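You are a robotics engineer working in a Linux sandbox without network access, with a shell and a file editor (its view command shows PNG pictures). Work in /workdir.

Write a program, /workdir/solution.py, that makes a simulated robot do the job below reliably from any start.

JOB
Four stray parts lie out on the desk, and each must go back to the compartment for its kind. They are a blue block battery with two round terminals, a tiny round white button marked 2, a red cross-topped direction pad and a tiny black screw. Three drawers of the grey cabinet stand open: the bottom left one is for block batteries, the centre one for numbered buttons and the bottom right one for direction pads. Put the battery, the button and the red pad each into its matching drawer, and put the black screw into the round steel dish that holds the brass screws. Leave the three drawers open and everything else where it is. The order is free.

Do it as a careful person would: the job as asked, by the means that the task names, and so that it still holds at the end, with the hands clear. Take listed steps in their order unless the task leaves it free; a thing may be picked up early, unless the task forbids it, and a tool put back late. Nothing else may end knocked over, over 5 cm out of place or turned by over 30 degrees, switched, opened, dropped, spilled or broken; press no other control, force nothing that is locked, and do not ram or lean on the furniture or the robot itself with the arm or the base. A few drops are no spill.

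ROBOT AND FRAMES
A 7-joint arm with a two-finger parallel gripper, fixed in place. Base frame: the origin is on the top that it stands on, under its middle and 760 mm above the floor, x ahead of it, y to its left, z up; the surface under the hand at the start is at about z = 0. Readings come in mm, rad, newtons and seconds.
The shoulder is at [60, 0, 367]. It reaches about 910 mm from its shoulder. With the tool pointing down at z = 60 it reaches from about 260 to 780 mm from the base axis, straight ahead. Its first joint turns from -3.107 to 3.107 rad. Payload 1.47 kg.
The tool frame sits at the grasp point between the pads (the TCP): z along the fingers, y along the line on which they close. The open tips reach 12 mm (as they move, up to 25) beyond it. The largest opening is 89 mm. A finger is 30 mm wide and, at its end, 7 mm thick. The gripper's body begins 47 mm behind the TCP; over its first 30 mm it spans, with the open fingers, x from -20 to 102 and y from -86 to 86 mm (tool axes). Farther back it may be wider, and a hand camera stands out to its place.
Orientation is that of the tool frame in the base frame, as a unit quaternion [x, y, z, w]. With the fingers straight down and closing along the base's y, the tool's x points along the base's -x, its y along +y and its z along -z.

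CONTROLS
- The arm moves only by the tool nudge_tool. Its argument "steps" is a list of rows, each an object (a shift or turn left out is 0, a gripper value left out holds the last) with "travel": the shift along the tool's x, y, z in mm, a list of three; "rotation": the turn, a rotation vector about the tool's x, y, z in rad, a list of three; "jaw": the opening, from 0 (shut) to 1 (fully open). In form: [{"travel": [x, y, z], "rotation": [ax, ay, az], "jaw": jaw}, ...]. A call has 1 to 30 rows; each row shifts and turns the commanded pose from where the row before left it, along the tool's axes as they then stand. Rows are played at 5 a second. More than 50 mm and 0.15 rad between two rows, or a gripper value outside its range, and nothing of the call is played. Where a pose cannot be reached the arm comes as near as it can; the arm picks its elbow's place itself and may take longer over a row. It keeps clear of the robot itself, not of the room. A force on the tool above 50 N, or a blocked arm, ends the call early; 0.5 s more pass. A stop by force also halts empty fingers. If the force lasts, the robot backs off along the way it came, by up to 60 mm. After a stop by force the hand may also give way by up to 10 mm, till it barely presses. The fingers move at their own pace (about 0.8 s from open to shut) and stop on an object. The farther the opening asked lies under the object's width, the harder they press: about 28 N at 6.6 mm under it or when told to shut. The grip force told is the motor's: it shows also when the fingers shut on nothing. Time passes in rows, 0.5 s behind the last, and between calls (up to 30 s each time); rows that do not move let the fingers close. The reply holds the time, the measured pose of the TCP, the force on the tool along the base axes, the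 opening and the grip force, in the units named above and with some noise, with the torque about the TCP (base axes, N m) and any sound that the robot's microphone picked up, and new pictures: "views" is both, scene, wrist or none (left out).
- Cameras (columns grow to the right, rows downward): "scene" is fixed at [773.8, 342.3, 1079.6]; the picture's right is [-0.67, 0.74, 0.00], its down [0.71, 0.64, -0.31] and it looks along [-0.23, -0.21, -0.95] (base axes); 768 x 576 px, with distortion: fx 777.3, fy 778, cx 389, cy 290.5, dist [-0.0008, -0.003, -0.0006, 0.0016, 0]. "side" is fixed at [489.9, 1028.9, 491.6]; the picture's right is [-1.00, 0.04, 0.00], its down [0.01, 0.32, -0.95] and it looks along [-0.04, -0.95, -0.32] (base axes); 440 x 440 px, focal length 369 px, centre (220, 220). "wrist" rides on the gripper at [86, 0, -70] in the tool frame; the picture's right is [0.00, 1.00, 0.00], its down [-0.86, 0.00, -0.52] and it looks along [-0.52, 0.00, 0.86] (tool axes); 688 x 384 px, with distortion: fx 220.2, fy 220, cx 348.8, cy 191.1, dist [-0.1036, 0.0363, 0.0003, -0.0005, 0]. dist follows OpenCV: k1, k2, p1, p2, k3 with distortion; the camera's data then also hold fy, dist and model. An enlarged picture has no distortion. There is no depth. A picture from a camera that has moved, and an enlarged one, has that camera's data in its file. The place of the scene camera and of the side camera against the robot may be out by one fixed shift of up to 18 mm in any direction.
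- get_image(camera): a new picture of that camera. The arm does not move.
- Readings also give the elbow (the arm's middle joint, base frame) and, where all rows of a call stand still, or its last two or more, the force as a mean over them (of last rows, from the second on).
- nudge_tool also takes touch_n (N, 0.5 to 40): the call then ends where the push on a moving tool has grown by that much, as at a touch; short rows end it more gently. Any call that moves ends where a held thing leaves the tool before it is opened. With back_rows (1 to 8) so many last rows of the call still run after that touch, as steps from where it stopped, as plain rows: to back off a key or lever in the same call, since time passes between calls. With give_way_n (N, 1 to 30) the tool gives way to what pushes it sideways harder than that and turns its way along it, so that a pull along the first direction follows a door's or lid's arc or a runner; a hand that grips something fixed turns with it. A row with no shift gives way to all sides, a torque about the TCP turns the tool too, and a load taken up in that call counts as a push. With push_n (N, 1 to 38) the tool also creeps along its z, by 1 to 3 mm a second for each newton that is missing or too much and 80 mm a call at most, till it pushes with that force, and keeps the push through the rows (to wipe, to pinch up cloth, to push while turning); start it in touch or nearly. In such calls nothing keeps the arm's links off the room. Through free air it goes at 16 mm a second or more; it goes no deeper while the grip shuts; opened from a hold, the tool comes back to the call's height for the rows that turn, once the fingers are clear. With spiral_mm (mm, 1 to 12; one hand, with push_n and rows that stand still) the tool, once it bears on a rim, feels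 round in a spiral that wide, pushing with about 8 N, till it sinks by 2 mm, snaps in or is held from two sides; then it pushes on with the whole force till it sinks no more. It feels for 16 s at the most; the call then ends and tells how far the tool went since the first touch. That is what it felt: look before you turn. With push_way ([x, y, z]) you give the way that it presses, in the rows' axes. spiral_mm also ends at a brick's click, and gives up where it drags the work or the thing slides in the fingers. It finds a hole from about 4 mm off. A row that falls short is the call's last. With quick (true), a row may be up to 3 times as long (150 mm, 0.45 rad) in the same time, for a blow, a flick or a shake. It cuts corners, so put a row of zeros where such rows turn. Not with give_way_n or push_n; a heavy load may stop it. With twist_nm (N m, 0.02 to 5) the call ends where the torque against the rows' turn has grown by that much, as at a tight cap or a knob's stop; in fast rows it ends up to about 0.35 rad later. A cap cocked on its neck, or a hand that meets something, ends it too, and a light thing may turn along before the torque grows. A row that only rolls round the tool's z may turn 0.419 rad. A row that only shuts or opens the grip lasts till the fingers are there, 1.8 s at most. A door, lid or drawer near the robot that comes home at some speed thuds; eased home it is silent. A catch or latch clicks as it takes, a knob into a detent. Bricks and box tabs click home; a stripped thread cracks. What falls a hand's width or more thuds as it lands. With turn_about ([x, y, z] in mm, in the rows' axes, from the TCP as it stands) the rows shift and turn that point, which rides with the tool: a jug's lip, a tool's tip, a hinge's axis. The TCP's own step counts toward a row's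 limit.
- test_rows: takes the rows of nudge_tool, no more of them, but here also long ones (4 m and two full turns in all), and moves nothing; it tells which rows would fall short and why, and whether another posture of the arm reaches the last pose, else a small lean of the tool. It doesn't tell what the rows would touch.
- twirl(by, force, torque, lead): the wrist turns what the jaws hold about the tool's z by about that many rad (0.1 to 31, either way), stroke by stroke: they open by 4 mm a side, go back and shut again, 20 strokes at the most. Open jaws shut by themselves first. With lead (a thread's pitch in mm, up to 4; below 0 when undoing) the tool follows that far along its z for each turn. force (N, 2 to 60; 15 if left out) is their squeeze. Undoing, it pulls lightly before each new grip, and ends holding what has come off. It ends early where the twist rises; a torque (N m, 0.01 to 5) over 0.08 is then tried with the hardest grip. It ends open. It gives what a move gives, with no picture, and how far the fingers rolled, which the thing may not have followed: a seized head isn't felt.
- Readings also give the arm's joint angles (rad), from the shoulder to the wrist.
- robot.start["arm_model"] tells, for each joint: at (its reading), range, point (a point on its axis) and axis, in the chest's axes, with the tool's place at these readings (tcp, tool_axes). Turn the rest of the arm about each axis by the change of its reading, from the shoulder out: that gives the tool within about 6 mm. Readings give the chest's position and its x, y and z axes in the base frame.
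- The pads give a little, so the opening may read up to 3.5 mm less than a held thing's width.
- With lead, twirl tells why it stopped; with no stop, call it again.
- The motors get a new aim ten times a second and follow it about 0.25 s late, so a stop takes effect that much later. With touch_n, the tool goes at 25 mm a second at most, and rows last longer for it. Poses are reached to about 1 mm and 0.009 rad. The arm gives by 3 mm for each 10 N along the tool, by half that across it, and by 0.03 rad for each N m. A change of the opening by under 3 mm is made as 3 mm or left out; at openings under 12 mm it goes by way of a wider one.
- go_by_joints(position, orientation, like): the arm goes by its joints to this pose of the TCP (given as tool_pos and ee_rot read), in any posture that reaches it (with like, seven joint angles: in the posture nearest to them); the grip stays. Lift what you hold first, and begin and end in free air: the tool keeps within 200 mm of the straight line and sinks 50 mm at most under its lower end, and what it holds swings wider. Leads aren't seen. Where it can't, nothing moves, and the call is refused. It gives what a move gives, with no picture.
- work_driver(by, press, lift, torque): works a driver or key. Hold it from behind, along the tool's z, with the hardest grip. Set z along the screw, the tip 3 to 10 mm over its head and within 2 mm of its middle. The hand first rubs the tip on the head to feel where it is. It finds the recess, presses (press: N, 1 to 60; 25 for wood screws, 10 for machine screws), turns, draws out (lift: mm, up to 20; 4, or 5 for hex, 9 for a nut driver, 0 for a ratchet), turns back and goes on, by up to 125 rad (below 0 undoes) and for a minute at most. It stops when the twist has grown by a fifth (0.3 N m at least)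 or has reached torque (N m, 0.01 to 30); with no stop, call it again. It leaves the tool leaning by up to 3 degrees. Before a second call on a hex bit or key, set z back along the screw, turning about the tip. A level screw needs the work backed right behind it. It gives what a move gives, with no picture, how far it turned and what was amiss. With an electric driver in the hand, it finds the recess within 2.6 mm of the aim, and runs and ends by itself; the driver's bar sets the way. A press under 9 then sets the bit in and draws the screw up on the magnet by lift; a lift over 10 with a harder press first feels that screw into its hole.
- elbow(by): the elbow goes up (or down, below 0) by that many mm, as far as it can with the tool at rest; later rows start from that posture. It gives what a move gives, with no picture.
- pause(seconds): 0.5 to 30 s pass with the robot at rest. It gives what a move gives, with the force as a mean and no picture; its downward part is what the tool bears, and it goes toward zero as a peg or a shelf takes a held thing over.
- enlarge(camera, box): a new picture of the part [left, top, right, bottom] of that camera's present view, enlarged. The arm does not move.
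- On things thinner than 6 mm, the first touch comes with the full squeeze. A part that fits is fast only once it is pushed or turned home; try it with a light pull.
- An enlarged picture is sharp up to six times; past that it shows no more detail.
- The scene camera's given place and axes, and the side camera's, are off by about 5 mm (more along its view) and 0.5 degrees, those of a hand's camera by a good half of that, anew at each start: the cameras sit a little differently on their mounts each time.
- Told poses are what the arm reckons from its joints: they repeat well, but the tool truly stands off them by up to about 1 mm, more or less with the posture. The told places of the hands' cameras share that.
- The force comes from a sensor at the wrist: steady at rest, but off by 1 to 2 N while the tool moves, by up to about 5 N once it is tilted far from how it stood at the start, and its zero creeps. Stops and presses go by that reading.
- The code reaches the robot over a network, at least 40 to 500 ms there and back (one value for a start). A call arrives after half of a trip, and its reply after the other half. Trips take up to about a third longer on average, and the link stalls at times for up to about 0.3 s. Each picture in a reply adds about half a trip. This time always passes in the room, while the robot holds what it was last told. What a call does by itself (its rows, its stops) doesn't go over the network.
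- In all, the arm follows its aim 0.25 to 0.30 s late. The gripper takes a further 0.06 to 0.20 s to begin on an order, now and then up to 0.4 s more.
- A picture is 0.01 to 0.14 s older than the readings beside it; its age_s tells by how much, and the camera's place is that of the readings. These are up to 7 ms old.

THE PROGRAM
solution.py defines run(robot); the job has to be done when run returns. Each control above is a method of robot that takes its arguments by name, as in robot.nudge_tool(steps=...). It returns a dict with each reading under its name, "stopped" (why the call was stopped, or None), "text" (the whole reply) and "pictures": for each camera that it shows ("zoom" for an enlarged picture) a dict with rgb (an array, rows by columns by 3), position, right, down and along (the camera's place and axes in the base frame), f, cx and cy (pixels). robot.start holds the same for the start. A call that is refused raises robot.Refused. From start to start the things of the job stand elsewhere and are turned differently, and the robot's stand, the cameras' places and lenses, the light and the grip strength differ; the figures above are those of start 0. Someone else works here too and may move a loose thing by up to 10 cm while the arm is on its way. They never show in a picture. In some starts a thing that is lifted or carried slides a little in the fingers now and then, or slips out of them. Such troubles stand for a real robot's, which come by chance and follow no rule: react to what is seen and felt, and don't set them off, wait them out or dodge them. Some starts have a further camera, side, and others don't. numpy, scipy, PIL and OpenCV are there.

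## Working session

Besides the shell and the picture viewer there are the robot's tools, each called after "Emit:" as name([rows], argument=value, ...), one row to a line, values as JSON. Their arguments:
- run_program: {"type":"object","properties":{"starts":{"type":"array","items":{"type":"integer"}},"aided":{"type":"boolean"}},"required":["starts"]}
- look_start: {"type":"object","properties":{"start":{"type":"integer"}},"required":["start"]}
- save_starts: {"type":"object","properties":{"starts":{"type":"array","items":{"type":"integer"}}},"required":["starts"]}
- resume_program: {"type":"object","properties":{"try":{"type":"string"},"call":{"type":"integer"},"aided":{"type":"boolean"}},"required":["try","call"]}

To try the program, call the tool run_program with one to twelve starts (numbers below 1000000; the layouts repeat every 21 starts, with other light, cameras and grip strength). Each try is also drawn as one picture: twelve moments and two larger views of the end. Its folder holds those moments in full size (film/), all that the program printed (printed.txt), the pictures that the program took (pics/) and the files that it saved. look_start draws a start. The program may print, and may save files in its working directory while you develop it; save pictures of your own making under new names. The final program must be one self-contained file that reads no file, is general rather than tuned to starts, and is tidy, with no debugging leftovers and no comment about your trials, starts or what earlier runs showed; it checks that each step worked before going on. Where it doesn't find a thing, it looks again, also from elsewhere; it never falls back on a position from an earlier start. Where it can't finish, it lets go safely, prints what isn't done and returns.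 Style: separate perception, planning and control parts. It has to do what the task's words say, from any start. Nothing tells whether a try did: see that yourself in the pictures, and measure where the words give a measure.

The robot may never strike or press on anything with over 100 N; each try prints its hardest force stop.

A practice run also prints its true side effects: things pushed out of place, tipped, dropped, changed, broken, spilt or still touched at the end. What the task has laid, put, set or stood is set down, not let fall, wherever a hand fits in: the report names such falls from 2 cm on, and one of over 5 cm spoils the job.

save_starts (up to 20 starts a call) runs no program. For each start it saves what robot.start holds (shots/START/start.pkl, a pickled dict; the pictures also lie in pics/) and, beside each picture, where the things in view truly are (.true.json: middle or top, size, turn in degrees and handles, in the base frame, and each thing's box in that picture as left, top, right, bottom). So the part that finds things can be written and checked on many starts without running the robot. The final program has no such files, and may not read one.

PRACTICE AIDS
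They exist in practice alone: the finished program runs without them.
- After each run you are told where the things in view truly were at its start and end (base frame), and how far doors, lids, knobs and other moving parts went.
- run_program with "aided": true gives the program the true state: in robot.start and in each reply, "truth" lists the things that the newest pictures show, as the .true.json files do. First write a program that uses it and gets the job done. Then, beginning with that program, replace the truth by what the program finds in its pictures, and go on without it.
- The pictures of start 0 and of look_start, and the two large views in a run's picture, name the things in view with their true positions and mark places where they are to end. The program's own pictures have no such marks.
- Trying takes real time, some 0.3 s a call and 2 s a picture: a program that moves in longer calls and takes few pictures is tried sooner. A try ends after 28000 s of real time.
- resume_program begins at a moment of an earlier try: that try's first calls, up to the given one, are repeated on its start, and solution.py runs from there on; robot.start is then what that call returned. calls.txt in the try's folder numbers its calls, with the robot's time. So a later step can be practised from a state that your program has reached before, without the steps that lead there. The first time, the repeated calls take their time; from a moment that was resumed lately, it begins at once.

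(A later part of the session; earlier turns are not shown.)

```bash
cd /workdir && ls && wc -l src/*.py && cat build.sh && cat src/c_planning.py
```

```text
base.py
build.sh
collect.py
e1.py
e2.py
e3.py
e4.py
edit.py
expl.py
expl2.py
lg.sh
lib.py
meas.py
meas2.py
mont.py
mount0.npy
mounts.pkl
pics
resume.sh
runs
shots
solution.py
src
src_bak1
src_bak2
start0
summ.py
t1.py
t10.py
t11.py
t12.py
t13.py
t14.py
t15.py
t16.py
t17.py
t18.py
t19.py
t2.py
t20.py
t21.py
t22.py
t23.py
t24.py
t25.py
t26.py
t27.py
t28.py
t29.py
t3.py
t30.py
t31.py
t32.py
t33.py
t34.py
t35.py
t36.py
t37.py
t38.py
t4.py
t40.py
t41.py
t42.py
t43.py
t44.py
t45.py
t5.py
t6.py
t7.py
t8.py
t9.py
truth.py
v
   286 src/a_models.py
   643 src/b_perception.py
   428 src/c_planning.py
   151 src/d_control.py
   580 src/e_job.py
    65 src/z_debug.py
  2153 total
#!/bin/bash
cd /workdir
if [ "$1" = final ]; then python3 -c "
print('\n\n\n'.join(open('src/'+f).read().strip('\n') for f in ('a_models.py','b_perception.py','c_planning.py','d_control.py','e_job.py')))" > solution.py
else cat src/[a-e]_*.py src/z_debug.py > solution.py; fi
python3 -c "import ast;ast.parse(open('solution.py').read())"; wc -l solution.py
# ======================================================================================================
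# Planning
# ======================================================================================================

# Clearances kept in free travel, in the order of Room.gaps: furniture, desk, loose things, reach.
EMPTY_MARGINS = np.array([20.0, 70.0, 20.0, 0.0])
LOADED_MARGINS = np.array([16.0, 26.0, 9.0, 0.0])
HOVER, HANDLE_APPROACH, HANDLE_OPENING = 65.0, 45.0, 80.0
# The most that a part's centre may sink once it is let go, even if it then topples.
LONGEST_DROP = 46.0
# How much a tilted grasp is shunned, per rad: tilted fingertips ride up over a thing as low as the screw.
TILT_COST = {"battery": 4.0, "button": 60.0, "pad": 60.0, "screw": 250.0}


def box_gap(positions, axes, own, others):
    """Least separation of boxes on posed frames from axis-aligned boxes; below zero where they overlap."""
    own_axes = axes.transpose(0, 2, 1)
    crossed = np.cross(own_axes[:, :, None], np.eye(3)).reshape(-1, 9, 3) + 1e-6
    normals = unit(np.concatenate([np.broadcast_to(np.eye(3), axes.shape), own_axes, crossed], axis=1))
    own_middle = (normals @ positions[:, :, None] + normals @ axes @ own.mean(1).T).astype(np.float32)
    own_reach = (np.abs(normals @ axes) @ (own[:, 1] - own[:, 0]).T / 2).astype(np.float32)
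    gaps = []
    for low, high in others:
        middle, reach = (normals @ (low + high) / 2).astype(np.float32), np.abs(normals) @ (high - low) / 2
        apart = np.abs(own_middle - middle[..., None]) - own_reach - reach.astype(np.float32)[..., None]
        gaps.append(apart.max(1).min(1))
    return np.min(gaps, axis=0)


def evolve(cost, low, high, samples, seeds, rounds):
    """Minimise a cost within bounds from many starting points; gives the ends reached, the best first.

    Each start takes random steps, whose spread it shapes after the best of its last steps.
    """
    random, low, high = np.random.default_rng(0), np.array(low, float), np.array(high, float)
    values = random.uniform(low, high, (samples, len(low)))
    costs = cost(values)
    keep = np.argsort(costs)[:seeds]
    values, costs, each = values[keep], costs[keep], np.arange(seeds)
    spreads = np.tile(np.diag((0.08 * (high - low)) ** 2), (seeds, 1, 1))
    for _ in range(rounds):
        shapes = np.linalg.cholesky(spreads + 1e-9 * np.eye(len(low)))
        steps = random.normal(size=(seeds, 16, len(low))) @ shapes.swapaxes(1, 2)
        trials = np.clip(values[:, None] + steps, low, high)
        trial_costs = cost(trials.reshape(-1, len(low))).reshape(seeds, -1)
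        ranks = trial_costs.argsort(1)
        good = np.take_along_axis(trials - values[:, None], ranks[:, :4, None], 1)
        spreads = 0.6 * spreads + 0.1 * good.swapaxes(1, 2) @ good
        better = trial_costs[each, ranks[:, 0]] < costs
        values[better], costs[better] = trials[each, ranks[:, 0]][better], trial_costs[each, ranks[:, 0]][better]
    order = np.argsort(costs)
    return values[order], costs[order]


def shortfall(values, wanted):
    return np.maximum(wanted - values, 0.0)


def distinct(items, stance_of):
    """Items in their order, without those whose stance is much like an earlier one."""
    kept = []
    for item in items:
        differences = [stance_of(item) - stance_of(other) for other in kept]
        if all(np.linalg.norm(d[:3]) + 100 * np.abs(wrap(d[3:])).sum() > 25 for d in differences):
            kept.append(item)
    return kept


@dataclass
class Load:
    """A held part: its size, and its centre and axes in the tool frame (one set, or one for each stance)."""
    size: tuple
    centre: np.ndarray
    axes: np.ndarray

    def posed(self, stances):
        axes = attitude(stances)
        return stances[..., :3] + (axes @ self.centre[..., None])[..., 0], axes @ self.axes


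@dataclass(frozen=True)
class Purchase:
    """Where the pads lie on a part: how far down from its top, and how far to one side of its middle."""
    bite: float = 19.0
    offset: float = 0.0
    cost: float = 0.0


@dataclass
class Grasp:
    """A way to take a part. It is `square` when the pads meet the part's faces, and not its edges."""
    part: Part
    purchase: Purchase
    stance: np.ndarray
    width: float
    load: Load
    square: bool
    cost: float = 0.0

    @property
    def opening(self):
        return self.width + 16.0

    @property
    def release_opening(self):
        return max(self.width + 7.0, 13.0)

    @property
    def hover(self):
        return shifted(self.stance, -HOVER * attitude(self.stance)[:, 2])


@dataclass
class Release:
    """Where to let go of a part.

    From `stance` the part would `drop` at the most, and the floor lies `height` lower. The hand may feel
    its way down by `sink` without meeting the place's contents.
    """
    grasp: Grasp
    stance: np.ndarray
    drop: float
    height: float
    sink: float
    cost: float


@dataclass
class Route:
    """Stances joined by straight legs: out of where the hand is, then across to the way in at the goal."""
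    way_out: np.ndarray
    way_in: np.ndarray

    @property
    def stances(self):
        return np.vstack([self.way_out, self.way_in])

    def with_descent(self, depth):
        """The route with a straight descent from its end as the way in."""
        return Route(self.stances[:-1], np.array([self.way_in[-1], shifted(self.way_in[-1], -depth * UP)]))


@lru_cache
def hand_shape(opening):
    boxes = hand_boxes(opening)
    return boxes, np.concatenate([box_edge_points(boxes[:2], 6.0), box_edge_points(boxes[2:], 45.0)])


@dataclass
class Room:
    """All that the hand has to keep clear of. The drawer `hollow` may be entered, and `held` taken by its handle."""
    arm: ArmModel
    cabinet: Cabinet
    clutter: tuple = ()
    hollow: tuple = None
    held: tuple = None

    def gaps(self, stances, opening, load=None):
        """For each stance the clearance from furniture, desk and loose things, and the slack in reach."""
        cabinet = self.cabinet
        furniture = np.concatenate([cabinet.boxes(self.hollow, self.held), cabinet.keep_out()])
        bodies = [(stances[:, :3], attitude(stances), *hand_shape(round(opening)))]
        if load is not None:
            block = np.array([[-0.5], [0.5]])[None] * load.size
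            bodies.append((*load.posed(stances), block, box_edge_points(block, 6.0)))
        gaps = np.full((len(stances), 4), 200.0)
        for positions, axes, boxes, outline in bodies:
            points = positions[:, None] + outline @ axes.transpose(0, 2, 1)
            fixed = np.minimum(box_gap(positions, axes, boxes, STAND),
                               box_gap(cabinet.to_local(positions), cabinet.axes.T @ axes, boxes, furniture))
            gaps[:, :2] = np.minimum(gaps[:, :2], np.c_[fixed, points[..., 2].min(1)])
            low = gaps[:, 1] < 150
            for clutter in self.clutter:
                gaps[low, 2] = np.minimum(gaps[low, 2], clutter.gap(points[low]).min(1))
        gaps[:, 3] = self.arm.slack(stances)
        return gaps

    def least_gaps(self, starts, ends, opening, load=None, count=12):
        """The least clearances on straight legs between stances."""
        stances = np.linspace(starts, ends, count + 1, axis=1)[:, 1:]
        return self.gaps(stances.reshape(-1, 6), opening, load).reshape(len(starts), count, 4).min(1)


def plan_looks(room, lens, here, targets, eye, opening, leeway=40.0):
    """Stances that show the targets to the hand's camera from near the place `eye`, the best first."""
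    cabinet, hand = room.cabinet, hand_boxes(opening)[:13] + np.array([[-4.0], [4.0]])
    walls = cabinet.boxes(room.hollow) + np.array([[1.0], [-1.0]])

    def stances(values):
        return shifted(values, -attitude(values) @ lens.position)

    def cost(values):
        poses = stances(values)
        in_tool = (targets - poses[:, None, :3]) @ attitude(poses)
        in_camera = (in_tool - lens.position) @ lens.axes
        beyond = np.abs(in_camera[..., :2]) / np.maximum(in_camera[..., 2:], 20.0) - (1.2, 0.72)
        hidden = (sight_blocked(lens.position, in_tool, hand) | sight_blocked(values[:, None, :3], targets, STAND)
                  | sight_blocked(cabinet.to_local(values[:, None, :3]), cabinet.to_local(targets), walls))
        unsafe = shortfall(room.gaps(poses, opening), EMPTY_MARGINS + (8, 8, 8, 22)) @ (6, 6, 2, 4)
        return (unsafe + 150 * hidden.mean(1) + 400 * np.maximum(beyond, 0).sum(-1).mean(1)
                + 20 * (np.linalg.norm(values[:, :3] - eye, axis=1) / leeway) ** 2 + 20 * np.abs(values[:, 4])
                + 8 * np.abs(values[:, 5]) + 3 * np.abs(wrap(values[:, 3] - here[3])))

    reach = np.array([120.0, 120.0, 120.0, np.pi, 0.5, 0.9])
    middle = np.r_[eye, here[3], 0.0, 0.0]
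    poses = stances(evolve(cost, middle - reach, middle + reach, samples=1200, seeds=10, rounds=18)[0])
    safe = (room.gaps(poses, opening) > (12, 40, -50, 0)).all(1)
    return distinct(poses[safe], lambda stance: stance)


def purchases(part):
    """A part may also be held off its middle: a small one to keep clear of things, a battery to reach further down."""
    if part.kind != "battery":
        return [Purchase(), Purchase(offset=-8.0, cost=12.0), Purchase(offset=8.0, cost=12.0)]
    if part.is_toppled:
        return [Purchase(), Purchase(offset=-24.0, cost=5.0), Purchase(offset=24.0, cost=5.0)]
    return [Purchase(), Purchase(bite=11.0, cost=5.0)]


def make_grasp(part, purchase, azimuth, tilt):
    """The grasp that lays the pads on the upper part of a part, with the tool turned and tilted so."""
    turn = 0.0 if part.is_round else wrap(azimuth - part.yaw)
    quarters = round(turn / (np.pi / 2))
    square = abs(turn - quarters * np.pi / 2) < 0.2
    if square:
        width, size, yaw = part.size[1 - quarters % 2], part.size, azimuth - quarters * np.pi / 2
    else:
        width = round(abs(np.sin(turn)) * part.size[0] + abs(np.cos(turn)) * part.size[1])
        size, yaw = (2 * part.radius, width, part.size[2]), azimuth
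    stance = np.array([0.0, 0.0, 0.0, azimuth, 0.0, tilt])
    axes = attitude(stance)
    pad = np.array([(x, 0.0, fingertip(width) - z) for x in np.linspace(-15.5, 15.5, 17) for z in range(30)]) @ axes.T
    bite, lowest = min(part.size[2] - TIP_HEIGHT[part.kind], purchase.bite), pad[:, 2].min()
    bearing = pad[:, 2] < lowest + (bite / 3 if part.kind == "screw" else bite)
    stance[:3] = part.centre + purchase.offset * heading(azimuth) - pad[bearing].mean(0)
    stance[2] = part.floor + part.size[2] - bite - lowest
    load = Load(size, (part.centre - stance[:3]) @ axes, axes.T @ yaw_matrix(yaw))
    return Grasp(part, purchase, stance, width, load, square)


def plan_grasps(room, part, failed=()):
    """The grasps of a part that keep clear of the furniture, the best first and those like `failed` ones last."""
    is_battery, by_opening = part.kind == "battery", {}
    tilts = range(-50, 81, 5) if is_battery else [0, -5, 5, -10, 10, -20, 20, -35, 35]
    for purchase, turn, tilt in product(purchases(part), range(0, 360, 15), tilts):
        if purchase.offset == 0 or (turn % 180 if is_battery else tilt) == 0:
            grasp = make_grasp(part, purchase, part.yaw + np.radians(turn), np.radians(tilt))
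            by_opening.setdefault(grasp.opening, []).append(grasp)
    feasible = []
    for opening, grasps in by_opening.items():
        stances = np.array([grasp.stance for grasp in grasps])
        gaps = room.least_gaps(np.array([grasp.hover for grasp in grasps]), stances, opening, count=5)
        turns = (stances[:, 3] - part.yaw) * (not part.is_round)
        askew = np.abs(wrap(4 * turns)) / 4 + np.abs(np.sin(turns)) * (part.kind == "screw")
        repeats = sum(np.abs(wrap(stances[:, 3:] - stance[3:])).sum(1) < 0.3 for stance in failed)
        costs = (shortfall(gaps, (9, 0, 6, 25)) @ (3, 0, 2, 0.3) + room.arm.wrist(stances)[1] + 8 * repeats
                 + 20 * askew + TILT_COST[part.kind] * np.abs(stances[:, 5]))
        feasible += [replace(grasp, cost=cost + grasp.purchase.cost) for grasp, cost, gap in zip(grasps, costs, gaps)
                     if gap[0] > 3 and gap[1] > -0.5 and gap[3] > 2]
    return sorted(feasible, key=lambda grasp: grasp.cost)


def plan_handle_grips(room, drawer, pushed_in):
    """Stances that hold a drawer's handle by its ends and stay clear while it slides in so far, the best first."""
    cabinet, grips = room.cabinet, []
    now = cabinet.pushed_in.get(drawer, 0.0)
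    sliding = replace(room, cabinet=cabinet.with_push(drawer, max(now, pushed_in) + 12), held=drawer)
    handle = np.array([cabinet.front(drawer) + 3, drawer[0] * DRAWER_PITCH, drawer[1] * ROW_PITCH + HANDLE_HEIGHT])
    tips = box_corners(hand_boxes(2 * HANDLE_HALF)[:2]).reshape(-1, 3)
    for tilt in np.radians(np.r_[35:86:5, -35:-86:-5]):
        stance = np.array([0.0, 0.0, 0.0, cabinet.yaw + np.pi * (tilt > 0), 0.0, tilt])
        corners = tips @ attitude(stance).T @ cabinet.axes
        foremost = corners[corners[:, 0].argmin()] * [1, 0, 1]
        stance[:3] = cabinet.to_base(handle - foremost + 14.0 * (abs(tilt) / (np.pi / 2)) ** 3 * UP)
        ends = [shifted(stance, away * cabinet.outward) for away in (now - pushed_in, HANDLE_APPROACH)]
        gaps = sliding.least_gaps(np.array([stance, stance]), np.array(ends), HANDLE_OPENING, count=6).min(0)
        if (gaps > (4, 12, 2, 2)).all():
            grips.append((shortfall(gaps, (12, 25, 15, 30)) @ (3, 1, 2, 0.5) + 10 * abs(abs(tilt) - 1.1), stance))
    return [stance for _, stance in sorted(grips, key=lambda grip: grip[0])]


def plan_releases(room, place, grasps):
    """Ways to set a part down in a place with one of its grasps, the best first.

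    A battery is set down squarely on a face; the flat parts may lean a little and then settle by themselves.
    A part that is held by its edges may turn in the fingers, so it does not go into a drawer.
    """
    room, groups = replace(room, hollow=place.drawer, clutter=(place.contents,)), {}
    for grasp in grasps:
        if grasp.square or place.drawer is None:
            group = groups.setdefault((grasp.width, grasp.square, grasp.purchase), {})
            group.setdefault(round(grasp.stance[5], 2), grasp)
    releases = []
    for best_by_tilt in islice(groups.values(), 4):
        holds = sorted((hold for grasp in best_by_tilt.values() for hold in level_holds(grasp, place)),
                       key=lambda hold: hold[0])
        releases += search_releases(room, place, holds)
    return distinct(sorted(releases, key=lambda release: release.cost), lambda release: release.stance)


def level_holds(grasp, place):
    """Tilts at which a held part is level, as (tilt, grasp, cost). A toppled battery may be stood up again."""
    part, tilt = grasp.part, grasp.stance[5]
    yield tilt, grasp, grasp.cost + 15 * (part.is_toppled and place.name == "desk")
    if part.is_toppled and grasp.square and grasp.width < max(part.size):
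        for upright in (tilt - np.pi / 2, tilt + np.pi / 2):
            if abs(upright) < 1.45:
                yield upright, grasp, grasp.cost + 5


def search_releases(room, place, holds):
    """Optimise where to let go, over holds of one kind given as (tilt when level, grasp, cost)."""
    level_tilts, grasps, hold_costs = zip(*holds)
    centres, axes = (np.array([getattr(grasp.load, name) for grasp in grasps]) for name in ("centre", "axes"))
    size, opening, floor = grasps[0].load.size, grasps[0].release_opening, place.centre[2]
    tips = box_corners(hand_boxes(grasps[0].width)[:2]).reshape(-1, 3)
    lean = 0.07 if grasps[0].part.kind == "battery" else 0.7

    def posed(values):
        """The stances and loads, how high the parts hang, and how far their centres could drop."""
        hold = values[:, 6].astype(int)
        load = Load(size, centres[hold], axes[hold])
        stances = np.c_[np.zeros((len(values), 3)), values[:, 3:5], values[:, 5] + np.take(level_tilts, hold)]
        middle, turn = load.posed(stances)
        half_height = np.abs(turn[:, 2]) @ size / 2
        lowest = np.minimum(middle[:, 2] - half_height, (attitude(stances)[:, 2] @ tips.T).min(1))
        stances[:, :2] = (place.spot(values[:, :2]) - middle)[:, :2]
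        stances[:, 2] = floor + values[:, 2] - lowest
        height = stances[:, 2] + middle[:, 2] - floor
        return stances, load, height - half_height, height - min(size) / 2

    def cost(values):
        stances, load, hang, drop = posed(values)
        gaps = room.gaps(stances, opening, load)
        return (shortfall(gaps, (7, 0, 4, 2)) @ (3, 0, 2.5, 2) + shortfall(gaps, (4.5, 0, 1.5, 30)) @ (6, 0, 6, 0.08)
                + 0.6 * hang + 0.5 * np.maximum(hang - 16, 0) + 4 * np.maximum(drop - LONGEST_DROP + 1, 0)
                + 8 * np.abs(values[:, 4:6]).sum(1) + np.take(hold_costs, values[:, 6].astype(int))
                + np.linalg.norm(values[:, :2] / place.half, axis=1))

    values, costs = evolve(cost, [*-place.half, 0, -np.pi, -lean, -lean, 0],
                           [*place.half, LONGEST_DROP, np.pi, lean, lean, len(holds) - 1e-6], 6000, 28, 50)
    stances, _, _, drops = posed(values)
    releases = []
    for stance, drop, value, total in zip(stances, drops, values, costs):
        grasp, depths = grasps[int(value[6])], np.arange(0.0, value[2] + 4)
        gaps = room.gaps(shifted(np.tile(stance, (len(depths), 1)), -depths[:, None] * UP), opening, grasp.load)
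        free = np.logical_and.accumulate((gaps[:, 2] > 1) & (gaps[:, 3] > -2))
        if free[0] and gaps[0, 0] > 4 and gaps[0, 3] > 0 and drop <= LONGEST_DROP:
            releases.append(Release(grasp, stance, drop, value[2], depths[free][-1], total))
    return releases


def leg_costs(starts, ends, load):
    """Length of straight legs; a load makes the high ones dear, for it should never have far to fall."""
    change = ends - starts
    lengths = np.linalg.norm(change[..., :3], axis=-1) + 100 * np.abs(change[..., 3:]).sum(-1)
    if load is not None:
        lengths = lengths * (1 + np.maximum((starts + ends)[..., 2] / 2 - 50, 0) / 30)
    return lengths + 15 * (lengths > 0)


def escapes(room, stance, opening, load, margins):
    """Ways from a stance out to free air, as an array of four stances each, and their costs."""
    back, outward = -attitude(stance)[:, 2], room.cabinet.outward
    radial = unit((stance[:3] - room.arm.shoulder) * [1, 1, 0])
    stages = ([0 * UP, 35 * back, 80 * back, 55 * outward + 12 * UP, 120 * outward + 15 * UP,
               *(55 * UP + 12 * heading(room.cabinet.yaw + np.arange(6) * np.pi / 3))],
              [rise * UP for rise in (0, 12, 22, 32, 45, 60, 80, 120, 170, 240)],
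              [away * outward for away in (0, 50, 100, 160, 240)] + [70 * radial, -70 * radial])
    least = np.minimum(room.gaps(stance[None], opening, load)[0] - (1, 0.5, 2, 1), (3, margins[1], 1, 0))
    ways, costs = stance[None, None], np.zeros(1)
    for shifts in stages:
        ways = np.array([np.vstack([way, shifted(way[-1], shift)]) for way in ways for shift in shifts])
        gaps = room.least_gaps(ways[:, -2], ways[:, -1], opening, load, 10)
        dragged = np.linalg.norm(ways[:, -1, :2] - stance[:2], axis=1) * (ways[:, -2] == stance).all(1)
        costs = (np.repeat(costs, len(shifts)) + leg_costs(ways[:, -2], ways[:, -1], load)
                 + shortfall(gaps, margins) @ (25, 0, 15, 0) + 2 * dragged * (load is not None))
        fit = (gaps >= least).all(1)
        ways, costs = ways[fit], costs[fit]
    order = np.argsort(costs)
    order = order[(room.gaps(ways[order, -1], opening, load) >= margins).all(1)]
    _, first = np.unique(ways[order, -1, :3] // 25, axis=0, return_index=True)
    keep = order[np.sort(first)][:60]
    return ways[keep], costs[keep]


def plan_routes(room, start, goal, opening, load=None):
    """Routes between two stances, the best first. Halfway they may bulge in or out, and stand the tool upright."""
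    margins = EMPTY_MARGINS if load is None else LOADED_MARGINS
    goal = np.r_[goal[:3], start[3] + wrap(goal[3] - start[3]), goal[4:]]
    (outs, out_costs), (ins, in_costs) = (escapes(room, end, opening, load, margins) for end in (start, goal))
    other_way = np.array([0, 0, 0, -2 * np.pi * np.sign(goal[3] - start[3]), 0, 0])
    levellings = 1 + (min(abs(start[5]), abs(goal[5])) > 0.3)
    options = np.indices((len(outs), len(ins), 2, 3, levellings)).reshape(5, -1).T
    first, last = outs[options[:, 0], -1], ins[options[:, 1], -1] + options[:, 2:3] * other_way
    middle = (first + last) / 2
    radii = [np.linalg.norm(stances[:, :2] - room.arm.shoulder[:2], axis=1) for stances in (first, last, middle)]
    bulge = np.choose(options[:, 3], [0.0, (radii[0] + radii[1]) / 2 - radii[2] + 30, -90.0])
    middle[:, :2] += bulge[:, None] * unit(middle[:, :2] - room.arm.shoulder[:2])
    middle[:, 5] *= 1 - options[:, 4]
    costs = (out_costs[options[:, 0]] + in_costs[options[:, 1]] + 20 * (options[:, 3] > 0)
             + leg_costs(first, middle, load) + leg_costs(middle, last, load))
    order = np.argsort(costs)
    order = order[room.arm.slack(middle[order]) > 0] if len(order) else order
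    for batch in np.split(order, [10, 60, *range(200, 5000, 200)])[:-1]:
        for starts, ends in ((first, middle), (middle, last)):
            if len(batch):
                batch = batch[crossable(room, starts[batch], ends[batch], opening, load, margins)]
        for index in batch:
            leaving, entering, spin, *detour = options[index]
            way_out = np.vstack([outs[leaving], middle[index]]) if any(detour) else outs[leaving]
            yield Route(without_repeats(way_out), without_repeats(ins[entering, ::-1] + spin * other_way))


def without_repeats(stances):
    return stances[np.r_[True, np.diff(stances, axis=0).any(1)]]


def crossable(room, starts, ends, opening, load, margins):
    """Which legs keep the margins, and never take a load over a drawer that is not its own."""
    fit = (room.least_gaps(starts, ends, opening, load, 10) >= margins).all(1)
    if load is not None:
        x, y, _ = np.moveaxis(room.cabinet.to_local(load.posed(np.linspace(starts, ends, 12).reshape(-1, 6))[0]), -1, 0)
        for drawer in set(DRAWER_OF.values()) - {room.hollow}:
            over = (x < room.cabinet.front(drawer) + 12) & (np.abs(y - drawer[0] * DRAWER_PITCH) < DRAWER_HALF)
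            fit &= ~over.reshape(12, -1).any(0)
    return fit
```

```bash
cd /workdir && cat src/e_job.py
```

```text
# ======================================================================================================
# The job
# ======================================================================================================

# Patches of the desk to look over, as (x, y) in the cabinet's frame: where work goes on, then all around.
NEAR_PATCHES = [(390, -70), (180, -70), (170, 170), (170, 410), (390, 410), (390, 170)]
FAR_PATCHES = [(380, 640), (150, 640), (0, 330), (280, 290), (280, 50), (540, 50), (290, -200), (60, -270)]
PATCH_HALF = (125.0, 140.0)
ATTEMPTS = 6
STEEP_TILT = 0.6
# How far a drawer is slid in to get at a part beside it, and from where on it is pulled out again.
DEEPEST_PUSH, AJAR = 108.0, 15.0
# How high over the dish the hand stops to see that it is still there, and how hard the tips bear on the desk.
DISH_HEADROOM, DESK_PRELOAD = 50.0, 2.0


def square(centre, half, height=0.0):
    """Corners and middle of a level square, optionally also at a height above it."""
    offsets = np.r_[CORNER_SIGNS * [half, half, 0.5] + [0, 0, 0.5], [[0, 0, 0]]]
    return np.unique(centre + offsets * [1, 1, height], axis=0)


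class Job:
    def __init__(self, robot):
        self.hand, self.arm = Hand(robot), ArmModel(robot.start)
        self.first_views = [View(picture) for picture in robot.start["pictures"].values()]
        self.cabinet = self.white = self.desk = None
        self.cabinet_views, self.calibrated = [], False
        self.sightings = {kind: [] for kind in PART_SIZE}
        self.dish_sightings = []
        self.last_seen, self.failed_grasps = {}, {kind: [] for kind in PART_SIZE}
        self.left = list(PART_SIZE)

    # ---- Getting about -------------------------------------------------------------------------------

    def room(self, target=None, without=(), hollow=None):
        """The room as it is known now; the part `target` and the discs `without` do not count as obstacles."""
        others = [self.sightings[kind][0] for kind in self.left
                  if self.sightings[kind] and (target is None or kind != target.kind)]
        others += [Part("dish", rim - DISH_RIM / 2 * UP, 0.0, DISH_SIZE) for _, rim in self.dish_sightings[:1]]
        if target is not None:
            without = [*without, (target.centre, target.radius + 5 + target.size[2] / 6)]
        return Room(self.arm, self.cabinet, (self.desk.clutter(others, without),), hollow)

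    def go_to_any(self, goals, room):
        """Go to the first of some stances that the arm can get to, and tell whether there was one."""
        for goal in goals[:5]:
            for route in islice(plan_routes(room, self.hand.stance, goal, self.hand.opening), 3):
                if self.hand.can_follow(route.stances):
                    self.hand.follow(route.stances)
                    return True
        return False

    def travel(self, goals, room):
        """Go to one of some stances, starting anew from the plain posture if the arm cannot get there."""
        if not self.hand.is_contorted:
            with suppress(FellShort):
                if self.go_to_any(goals, room):
                    return
        self.straighten()
        if not self.go_to_any(goals, room):
            raise Trouble("no clear way leads there")

    def straighten(self):
        """Bring the arm into its plain posture. That swings the hand, so it is done high over the open desk."""
        hand, shoulder = self.hand, self.arm.shoulder * [1, 1, 0]
        towards = self.cabinet.to_base([290, 0, 0]) - shoulder
        bearing = np.arctan2(towards[1], towards[0])
        home = np.r_[shoulder + 380 * heading(bearing) + 390 * UP, bearing, 0.0, 0.0]
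        azimuths = (hand.stance[3], *(bearing + np.array([0.0, 1.3, -1.3])))
        with suppress(FellShort):
            self.go_to_any([np.r_[home[:3], azimuth, 0.0, 0.0] for azimuth in azimuths], self.room())
        if np.linalg.norm(hand.stance[:3] - home[:3]) > 60:
            with suppress(FellShort):
                self.rise()
            for position in (np.r_[hand.stance[:2], home[2]], home[:3]):
                with suppress(FellShort):
                    hand.move(np.r_[position, hand.stance[3:]])
        hand.jump(home, [bearing, -0.4, 0.0, 2.1, 0.0, 1.4, 0.0])

    def line_up(self, stance):
        """Take on a steep tilt high up and from the plain posture, where the wrist bends the right way for it."""
        if abs(stance[5]) > STEEP_TILT:
            self.straighten()
            path = self.hand.aligned([np.r_[self.hand.stance[:3], stance[3], 0.0, tilt] for tilt in (0.0, stance[5])])
            if self.hand.can_follow(path):
                self.hand.follow([self.hand.stance, *path])

    def rise(self):
        """Get out of any tight place, to where the fingers may open."""
        ways, _ = escapes(self.room(), self.hand.stance, self.hand.opening, None, EMPTY_MARGINS + (22, 0, 0, 0))
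        if len(ways):
            self.hand.follow(without_repeats(ways[0]), GENTLE)

    def face(self, bearing):
        """Look out in a direction from close by the robot, where nothing else can stand."""
        shoulder = self.arm.shoulder * [1, 1, 0]
        offset = self.hand.stance[:3] - shoulder
        present = np.arctan2(offset[1], offset[0])
        if self.hand.stance[2] > 340 and np.hypot(*offset[:2]) > 330:
            self.hand.move(np.r_[shoulder + 310 * heading(present) + self.hand.stance[2] * UP, self.hand.stance[3:]])
        for angle in np.linspace(present, bearing, int(abs(bearing - present) / 1.0) + 2)[1:]:
            stance = np.r_[shoulder + 385 * heading(angle) + 310 * UP, angle + np.pi + 0.4, 0.0, -0.55]
            self.hand.jump(stance, [angle, -0.7, 0.0, 2.3, 0.0, 0.6, 2.7])

    # ---- Finding things ------------------------------------------------------------------------------

    def look(self, targets):
        view = self.hand.look(targets)
        self.desk.add(view)
        return view

    def look_at(self, targets, eye, leeway=40.0, hollow=None, frame=None):
        """Bring the camera to where it sees the targets from near `eye`, and take a picture of them or of `frame`."""
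        room = self.room(hollow=hollow)
        self.travel(plan_looks(room, self.hand.lens, self.hand.stance, targets, eye, self.hand.opening, leeway), room)
        return self.look(targets if frame is None else frame)

    def find_cabinet(self):
        """Turn to where the first pictures suggest the cabinet is, if that is nearby, and on round until it shows."""
        guess, _ = guess_cabinet(self.first_views, cell=6.0)
        likely, here = (np.arctan2(point[1], point[0]) for point in (guess.origin, self.hand.stance))
        bearings = list(here + np.array([0.0, 0.7, -0.7, 0.35, -0.35, 1.4, -1.4, 2.1, -2.1, 2.8, -2.8]))
        bearings.insert(0 if abs(likely - here) < 0.9 else 3, likely)
        for bearing in np.clip(bearings, -2.7, 2.7):
            with suppress(Trouble):
                self.face(bearing)
            guess, _ = guess_cabinet([self.hand.look()], cell=5.0)
            view = self.hand.look(guess.to_base(box_corners(box((-45, 95), (-190, 190), (0, 200)))))
            guess, labels = guess_cabinet([view], guess.origin, 320.0, 2.0, guess.yaw + np.radians(np.arange(-9, 10)))
            cabinet, edges = fit_cabinet([view], guess, (9.0, 6.0, 4.0, 3.0))
            if labels > 3.0 and edges > 0.5:
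                self.cabinet, self.white = cabinet, measure_white(view, cabinet)
                self.desk, self.cabinet_views = DeskMap(cabinet, self.white), [view]
                return
        raise Trouble("the cabinet was not found")

    def calibrate(self):
        """Measure how the camera sits on the hand, once its fingers show against a bright ground."""
        if not self.calibrated:
            error, share = measure_mount_error([self.hand.look_at_fingers()])
            if share > 0.8:
                self.hand.mount_error[:], self.calibrated = error, True

    def refit_cabinet(self, view):
        cabinet, edges = fit_cabinet([*self.cabinet_views, view], self.cabinet)
        if edges < 0.35:
            raise Trouble("the open drawers do not show where they were expected")
        self.cabinet = cabinet
        self.cabinet_views = [*self.cabinet_views[-8:], view]

    def note_sightings(self, view, near):
        """Keep, the likeliest first, whatever in a picture may be one of the stray parts or the dish."""
        for kind in self.left:
            known = sorted(find_parts(view, kind, self.white, self.cabinet, near) + self.sightings[kind],
                           key=lambda part: -part.quality)
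            self.sightings[kind] = [part for rank, part in enumerate(known)
                                    if all(np.linalg.norm(part.centre - other.centre) > 20 for other in known[:rank])]
        if "screw" in self.left:
            self.dish_sightings = sorted(find_dishes(view, self.cabinet, near, 450.0) + self.dish_sightings,
                                         key=lambda sighting: -sighting[0])

    def look_over(self, patch, height):
        corners = self.cabinet.to_base(np.r_[patch, 0.0] + np.unique(CORNER_SIGNS * [*PATCH_HALF, 0], axis=0))
        middle = corners.mean(0)
        view = self.look_at(np.r_[corners, [middle]], middle + height * UP, 70.0)
        self.calibrate()
        self.note_sightings(view, middle)
        return view

    def front_view(self):
        """A low view of the drawers, which also shows the nook under the centre one."""
        targets = self.cabinet.to_base([(75, y, z) for y in (-175, 175) for z in (0, 80)]
                                       + [(75, 0, 155), (-20, 0, 0), (-20, 0, 45), (140, 0, 0)])
        return self.look_at(targets, self.cabinet.to_base([300, 0, 175]))

    def survey(self, patches, height):
        """Look over patches of the desk and into the nook, yielding each picture."""
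        for patch in patches:
            try:
                if patch == "nook":
                    view = self.front_view()
                    self.note_sightings(view, self.cabinet.to_base([50, 0, 0]))
                else:
                    view = self.look_over(patch, height)
            except Trouble as trouble:
                print(f"could not look everywhere: {trouble}")
            else:
                yield view

    def searches(self, name):
        """Look for a thing in ever more places, giving the caller a turn before and after each picture."""
        yield
        patches = NEAR_PATCHES + ["nook"] + FAR_PATCHES
        if name in self.last_seen:
            x, y, _ = self.cabinet.to_local(self.last_seen[name])
            patches[:6] = sorted(NEAR_PATCHES, key=lambda patch: np.hypot(patch[0] - x, patch[1] - y))
            patches[:0] = [(max(x, 150), y)] + ["nook"] * bool(x < 220 and abs(y) < 200)
        yield from self.survey(patches, 330.0)

    def best_match(self, view, expected, place, least_quality=0.5):
        """The likeliest part of the expected kind in a picture; what lies in the dish is not a stray."""
        for part in find_parts(view, expected.kind, self.white, self.cabinet, expected.centre):
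            in_dish = place.name == "dish" and np.linalg.norm((part.centre - place.centre)[:2]) < DISH_RADIUS
            if part.quality > least_quality and not in_dish:
                return part
        return None

    def inspect(self, sighting, place):
        """Look closely at a sighting, or around it if nothing lies there; gives the part or None."""
        for _ in range(2):
            foot, eye = sighting.centre * [1, 1, 0], sighting.centre + 190 * UP
            if self.cabinet.overhangs(foot):
                eye = self.cabinet.to_base([230, self.cabinet.to_local(foot)[1] / 2, 150])
            frame = square(foot, 25 + 1.5 * sighting.radius, sighting.size[2])
            view = self.look_at(square(foot, sighting.radius, sighting.size[2]), eye, frame=frame)
            found = self.best_match(view, sighting, place)
            if found is not None:
                return found
            sighting = self.best_match(self.look(square(foot, 125.0)), sighting, place, 0.6)
            if sighting is None:
                break
        return None

    def locate(self, kind, place):
        """The stray part of a kind, freshly measured from close by."""
        refuted = []
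        for _ in self.searches(kind):
            while self.sightings[kind]:
                sighting = self.sightings[kind][0]
                if all(np.linalg.norm(sighting.centre - spot) > 12 for spot in refuted):
                    refuted.append(sighting.centre)
                    self.last_seen.setdefault(kind, sighting.centre)
                    try:
                        part = self.inspect(sighting, place)
                    except Trouble as trouble:
                        print(f"could not look everywhere: {trouble}")
                        part = None
                    if part is not None:
                        self.sightings[kind][0], self.last_seen[kind] = part, part.centre
                        return part
                self.sightings[kind].pop(0)
        raise Trouble("it was not found")

    def note_push(self, view, drawer):
        push = measure_push(view, self.cabinet, drawer)
        self.cabinet = self.cabinet.with_push(drawer, push if push > AJAR / 2 else 0.0)

    def look_into(self, drawer):
        """Look into a drawer from above and note how far it stands open; gives the snapshot."""
        low, high = self.cabinet.with_push(drawer, 0.0).inside(drawer)
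        corners = box_corners(np.array([low + [20, 8, 0], high - [8, 8, 0]]))
        targets = self.cabinet.to_base(corners[corners[:, 2] < low[2] + 1])
        eye = self.cabinet.to_base([30, (low[1] + high[1]) / 2, low[2] + 250])
        frame = self.cabinet.to_base(box_corners(np.array([low - [0, 12, 0], high + [26, 12, 0]])))
        view = self.look_at(targets, eye, hollow=drawer, frame=frame)
        self.note_push(view, drawer)
        return Snapshot(view, self.hand.stance, frame)

    def examine_drawer(self, kind):
        """Look into a part's drawer; gives it as a place."""
        snapshot = self.look_into(DRAWER_OF[kind])
        self.refit_cabinet(snapshot.view)
        return drawer_place(snapshot, self.cabinet, kind)

    def inspect_dish(self, guess):
        """Look closely at what may be the dish with the brass screws, or around it; gives it as a place or None."""
        for _ in range(2):
            frame = square(guess, DISH_RADIUS + 22)
            view = self.look_at(square(guess, DISH_FLOOR_RADIUS - 4), guess + 210 * UP, frame=frame)
            quality, centre = measure_dish(view, self.cabinet, guess, 25.0)
            if quality > 0.5 and np.linalg.norm(centre - guess) < 20 and brass_area(view, self.white, centre) > 12:
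                self.dish_sightings.insert(0, (np.inf, centre))
                return dish_place(Snapshot(view, self.hand.stance, frame), centre)
            nearby = find_dishes(self.look(square(guess, 160.0)), self.cabinet, guess, 220.0)
            if not nearby:
                break
            guess = nearby[0][1]
        return None

    def examine_dish(self):
        """Find the dish and look into it; gives it as a place."""
        refuted = []
        for _ in self.searches("dish"):
            while self.dish_sightings:
                _, guess = self.dish_sightings.pop(0)
                if all(np.linalg.norm(guess - spot) > 25 for spot in refuted):
                    refuted.append(guess)
                    self.last_seen.setdefault("dish", guess)
                    try:
                        place = self.inspect_dish(guess)
                    except Trouble as trouble:
                        print(f"could not look everywhere: {trouble}")
                        place = None
                    if place is not None:
                        return place
        raise Trouble("the dish was not found")

    # ---- Handling parts ------------------------------------------------------------------------------

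    def plan_carries(self, release, place):
        """Routes that take a part from where it lies to its release; into the dish they lead straight down."""
        grasp, headroom = release.grasp, DISH_HEADROOM * (place.name == "dish")
        room = self.room(grasp.part, [(place.centre, DISH_RADIUS + 12)] if headroom else [], place.drawer)
        room = replace(room, clutter=(*room.clutter, place.contents))
        routes = plan_routes(room, grasp.stance, shifted(release.stance, headroom * UP), grasp.release_opening, grasp.load)
        return [route.with_descent(headroom) if headroom else route for route in islice(routes, 2)]

    def plan_transfer(self, part, place):
        """A release, the route to hover over its grasp and the route that carries the part; None if out of reach."""
        if self.hand.is_contorted:
            self.straighten()
        room, grasps = self.room(), plan_grasps(self.room(part), part, self.failed_grasps[part.kind])
        for release in plan_releases(room, place, grasps)[:8]:
            grasp, carries = release.grasp, self.plan_carries(release, place)
            if carries:
                self.line_up(grasp.stance)
                approaches = plan_routes(room, self.hand.stance, grasp.hover, grasp.opening)
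                for approach, carry in product(islice(approaches, 2), carries):
                    if self.hand.can_follow(approach.stances, carry.stances):
                        return release, approach, carry
        return None

    def look_again(self, part, place):
        """From the hover: the part as it lies now, or None if it has gone."""
        view = self.look(square(part.centre * [1, 1, 0], 18 + 1.5 * part.radius, part.size[2]))
        if view.sees(part.corners(), self.cabinet).mean() < 0.6:
            return part
        return self.best_match(view, part, place, 0.3)

    def close_in(self, grasp, shift):
        """From the hover, feel the way down to a part and grip it; a screw is taken with the tips on the desk."""
        hand, on_desk = self.hand, TIP_HEIGHT[grasp.part.kind] == 0
        goal = hand.aligned(shifted(grasp.stance, shift))[0]
        hover, along = hand.stance, attitude(goal)[:, 2]
        try:
            if hand.move(shifted(goal, -7 * along), CAUTIOUS, touch=4.0):
                raise Trouble("the fingers met something on the way down")
            touched = hand.move(shifted(goal, 3.0 * on_desk * along), CREEPING, touch=2.5)
            if (touched and hand.stance[2] > goal[2] + 2.5) or (on_desk and not touched):
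                raise Trouble("the fingers did not get down beside it")
            if on_desk:
                hand.move(shifted(hand.stance, -DESK_PRELOAD * UP), CREEPING)
            hand.grip(grasp.width if grasp.square else min(grasp.part.size), grasp.width)
        except Trouble:
            self.failed_grasps[grasp.part.kind].append(grasp.stance)
            if hand.grip_force > 5:
                hand.open(grasp.opening)
            hand.move(hover, GENTLE)
            raise

    def carry(self, release, route, place):
        """Take the held part along a route and set it down; if that fails, bring it back to where it lay."""
        hand, grasp = self.hand, release.grasp
        way_out, way_in = np.split(hand.aligned(route.stances), [len(route.way_out)])
        way_out[:, :3] += hand.stance[:3] - way_out[0, :3]
        trail = [hand.stance]
        try:
            for goal in (*way_out[1:], way_in[0]):
                hand.move(goal, GENTLE)
                trail.append(goal)
            if place.name == "dish":
                self.confirm_dish(place)
            self.lower(release, way_in, trail)
        except Dropped:
            raise
        except Trouble:
            self.failed_grasps[grasp.part.kind].append(grasp.stance)
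            self.set_back(grasp, trail)
            raise
        hand.open(grasp.release_opening)
        for goal in trail[:len(way_out) - 1:-1]:
            hand.move(goal, GENTLE)

    def lower(self, release, way_in, trail):
        """Feel along the way in and on down as far as the hand fits, adding the stances passed to `trail`."""
        hand, end = self.hand, way_in[-1]
        for goal in way_in[1:]:
            if hand.move(goal, CAUTIOUS, touch=3.5):
                aside, above = np.linalg.norm((hand.stance - end)[:2]), hand.stance[2] - end[2]
                if aside > 8 or release.drop + above > LONGEST_DROP:
                    raise Trouble("the hand met something on the way in")
                return
            trail.append(goal)
        touched = hand.move(shifted(end, -release.sink * UP), CREEPING, touch=2.5)
        if touched and hand.stance[2] > end[2] - release.height + 4:
            hand.move(shifted(hand.stance, 2.0 * UP), CREEPING)

    def set_back(self, grasp, trail):
        """Go back along a trail and let go where it began."""
        hand = self.hand
        for goal in trail[:0:-1]:
            hand.move(goal, GENTLE)
        hand.move(trail[0], CAUTIOUS, touch=3.0)
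        hand.open(grasp.opening)
        hand.move(shifted(hand.stance, -HOVER * attitude(hand.stance)[:, 2]), GENTLE)

    def confirm_dish(self, place):
        """From over the dish, make sure that it is still there, and keep the picture to compare with afterwards."""
        frame = place.snapshots[0].frame
        view = self.look(frame)
        quality, centre = measure_dish(view, self.cabinet, place.centre, 20.0)
        if quality < 0.28 or np.linalg.norm((centre - place.centre)[:2]) > 9:
            raise Trouble("the dish is not where it was")
        place.snapshots.insert(0, Snapshot(view, self.hand.stance, frame))

    def transfer(self, kind, place):
        """Find a part and take it to a place; tells whether a way was found to do so.

        The fingers go down only where two pictures agree that the part lies.
        """
        earlier = None
        for _ in range(4):
            part = self.locate(kind, place)
            plan = self.plan_transfer(part, place)
            if plan is None:
                return False
            release, approach, route = plan
            self.hand.open(release.grasp.opening)
            self.hand.follow(approach.stances)
            seen = self.look_again(part, place)
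            witness = next((other for other in (seen, earlier) if other is not None and other.lies_like(part)), None)
            if witness is not None:
                break
            earlier = part
            self.free_hand()
        else:
            raise Trouble("it never lay where it had just been seen")
        self.close_in(release.grasp, (witness.centre - part.centre) / 2)
        self.desk.forget(part)
        try:
            self.carry(release, route, place)
            centre = release.grasp.load.posed(release.stance)[0]
        except Dropped as trouble:
            print(f"{kind}: {trouble}")
            centre = release.grasp.load.posed(self.hand.stance)[0]
        self.last_seen[kind], self.sightings[kind] = centre, []
        if place.name == "desk":
            self.sightings[kind] = [replace(part, centre=np.r_[centre[:2], part.centre[2]])]
        return True

    def free_hand(self):
        """Lower whatever is still held until it touches, get out into the open and spread the fingers."""
        hand = self.hand
        if hand.held_width is not None:
            opening, hand.held_width = hand.opening + 8, None
            hand.move(np.r_[hand.stance[:2], 20.0, hand.stance[3:]], CAUTIOUS, touch=3.0)
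            hand.open(opening)
        if hand.opening < MAX_OPENING - 5:
            self.rise()
            hand.open(MAX_OPENING)

    def retake(self, before, place):
        """Take a snapshot of a place again, from the same stance or else from near it."""
        hand = self.hand
        if np.linalg.norm(hand.stance[:3] - before.stance[:3]) > 3:
            self.free_hand()
            room = self.room(hollow=place.drawer)
            nearby = plan_looks(room, hand.lens, before.stance, place.centre[None], before.view.position, hand.opening)
            self.travel([before.stance, *nearby], room)
        view = self.look(before.frame)
        if place.drawer is not None:
            self.note_push(view, place.drawer)
        return view

    def has_arrived(self, kind, place):
        """Look into a place again, for a part that was not there before."""
        least_area = 0.3 * PART_SIZE[kind][0] * PART_SIZE[kind][1]
        return any(newcomer_area(place, before.view, self.retake(before, place), kind) > least_area
                   for before in place.snapshots)

    # ---- A part under the centre drawer --------------------------------------------------------------

    def handle_grips(self, drawer, pushed_in):
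        """Ways to hold a drawer's handle. If things beside it seem to be in the way, a slanting view tells more."""
        mirror = np.array([1, drawer[0], 1])
        beside = box_corners(box((40, 180), (180, 260), (0, 100))) * mirror
        for eye in ((230, 40, 210), (320, 220, 200), (200, 400, 230)):
            if not plan_handle_grips(self.room(), drawer, pushed_in):
                with suppress(Trouble):
                    self.look_at(self.cabinet.to_base(beside), self.cabinet.to_base(eye * mirror))
        return plan_handle_grips(self.room(), drawer, pushed_in)

    def slide_drawer(self, drawer, pushed_in):
        """Slide a drawer by its handle until it is pushed in so far, and look where it ended."""
        hand, outward, before = self.hand, self.cabinet.outward, self.cabinet.pushed_in.get(drawer, 0.0)
        self.free_hand()
        goals = [shifted(grip, HANDLE_APPROACH * outward) for grip in self.handle_grips(drawer, pushed_in)]
        if goals:
            self.line_up(goals[0])
            hand.open(HANDLE_OPENING)
        if not self.go_to_any(goals, self.room()):
            raise Trouble("no clear way leads to a drawer's handle")
        try:
            hand.move(shifted(hand.stance, -HANDLE_APPROACH * outward), CAUTIOUS, touch=3.0)
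            hand.grip(2 * HANDLE_HALF, 2 * HANDLE_HALF, give_way_n=4.0)
            hand.move(shifted(hand.stance, (before - pushed_in) * outward), CAUTIOUS, give_way_n=6.0)
        except Trouble as trouble:
            print(f"drawer: {trouble}")
        hand.open(HANDLE_OPENING)
        hand.move(shifted(hand.stance, (HANDLE_APPROACH + max(pushed_in - before, 0.0)) * outward), GENTLE)
        self.cabinet = self.cabinet.with_push(drawer, min(before, pushed_in))
        self.free_hand()
        self.look_into(drawer)

    def drawers_ajar(self):
        """The drawers that should stand open but are slid in, the lower ones first."""
        return sorted((drawer for drawer, push in self.cabinet.pushed_in.items() if push > AJAR),
                      key=lambda drawer: drawer[1])

    def reopen_drawers(self):
        for drawer in self.drawers_ajar():
            for _ in range(3):
                if drawer in self.drawers_ajar():
                    try:
                        self.slide_drawer(drawer, 0.0)
                    except Trouble as trouble:
                        print(f"drawer: {trouble}")

    def bring_into_the_open(self, kind):
        """Move a part that is hard to get at onto the bare desk, sliding drawers out of the way if need be."""
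        part = self.sightings[kind][0]
        place = open_place(self.room(part).clutter[0], self.cabinet)
        if self.transfer(kind, place) or not self.cabinet.overhangs(part.centre):
            return
        neighbour = (1 if self.cabinet.to_local(part.centre)[1] > 0 else -1, 0)
        try:
            for drawer in (CENTRE_DRAWER, neighbour):
                self.slide_drawer(drawer, DEEPEST_PUSH)
                if self.transfer(kind, place):
                    return
        finally:
            self.reopen_drawers()

    # ---- The whole job -------------------------------------------------------------------------------

    def put_away(self, kind):
        """One attempt at a part; tells whether it now lies in its place."""
        self.free_hand()
        place = self.examine_drawer(kind) if kind in DRAWER_OF else self.examine_dish()
        if place.drawer in self.drawers_ajar():
            raise Trouble("its drawer is not fully open")
        if not self.transfer(kind, place):
            print(f"{kind}: it cannot be carried straight from where it lies")
            self.bring_into_the_open(kind)
            return False
        return self.has_arrived(kind, place)

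    def recover(self):
        """After a trouble: free the hand, straighten the arm and leave the drawers as they should be."""
        for step in (self.free_hand, self.straighten, self.reopen_drawers):
            with suppress(Trouble):
                step()

    def do(self):
        self.find_cabinet()
        self.cabinet_views = list(self.survey(NEAR_PATCHES + ["nook"], 380.0)) or self.cabinet_views
        self.cabinet, _ = fit_cabinet(self.cabinet_views, self.cabinet)
        for kind in list(self.left):
            for _ in range(ATTEMPTS):
                try:
                    if self.put_away(kind):
                        self.left.remove(kind)
                        print(f"{kind}: put away")
                        break
                except Trouble as trouble:
                    print(f"{kind}: {trouble}")
                    self.recover()
        self.free_hand()
        self.reopen_drawers()


def run(robot):
    job = Job(robot)
    try:
        job.do()
    except Trouble as trouble:
        print(f"stopped: {trouble}")
    undone = job.left + ["a drawer is not fully open"] * bool(job.cabinet and job.drawers_ajar())
    print("not done: " + ", ".join(undone) if undone else "all four parts are put away")
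```

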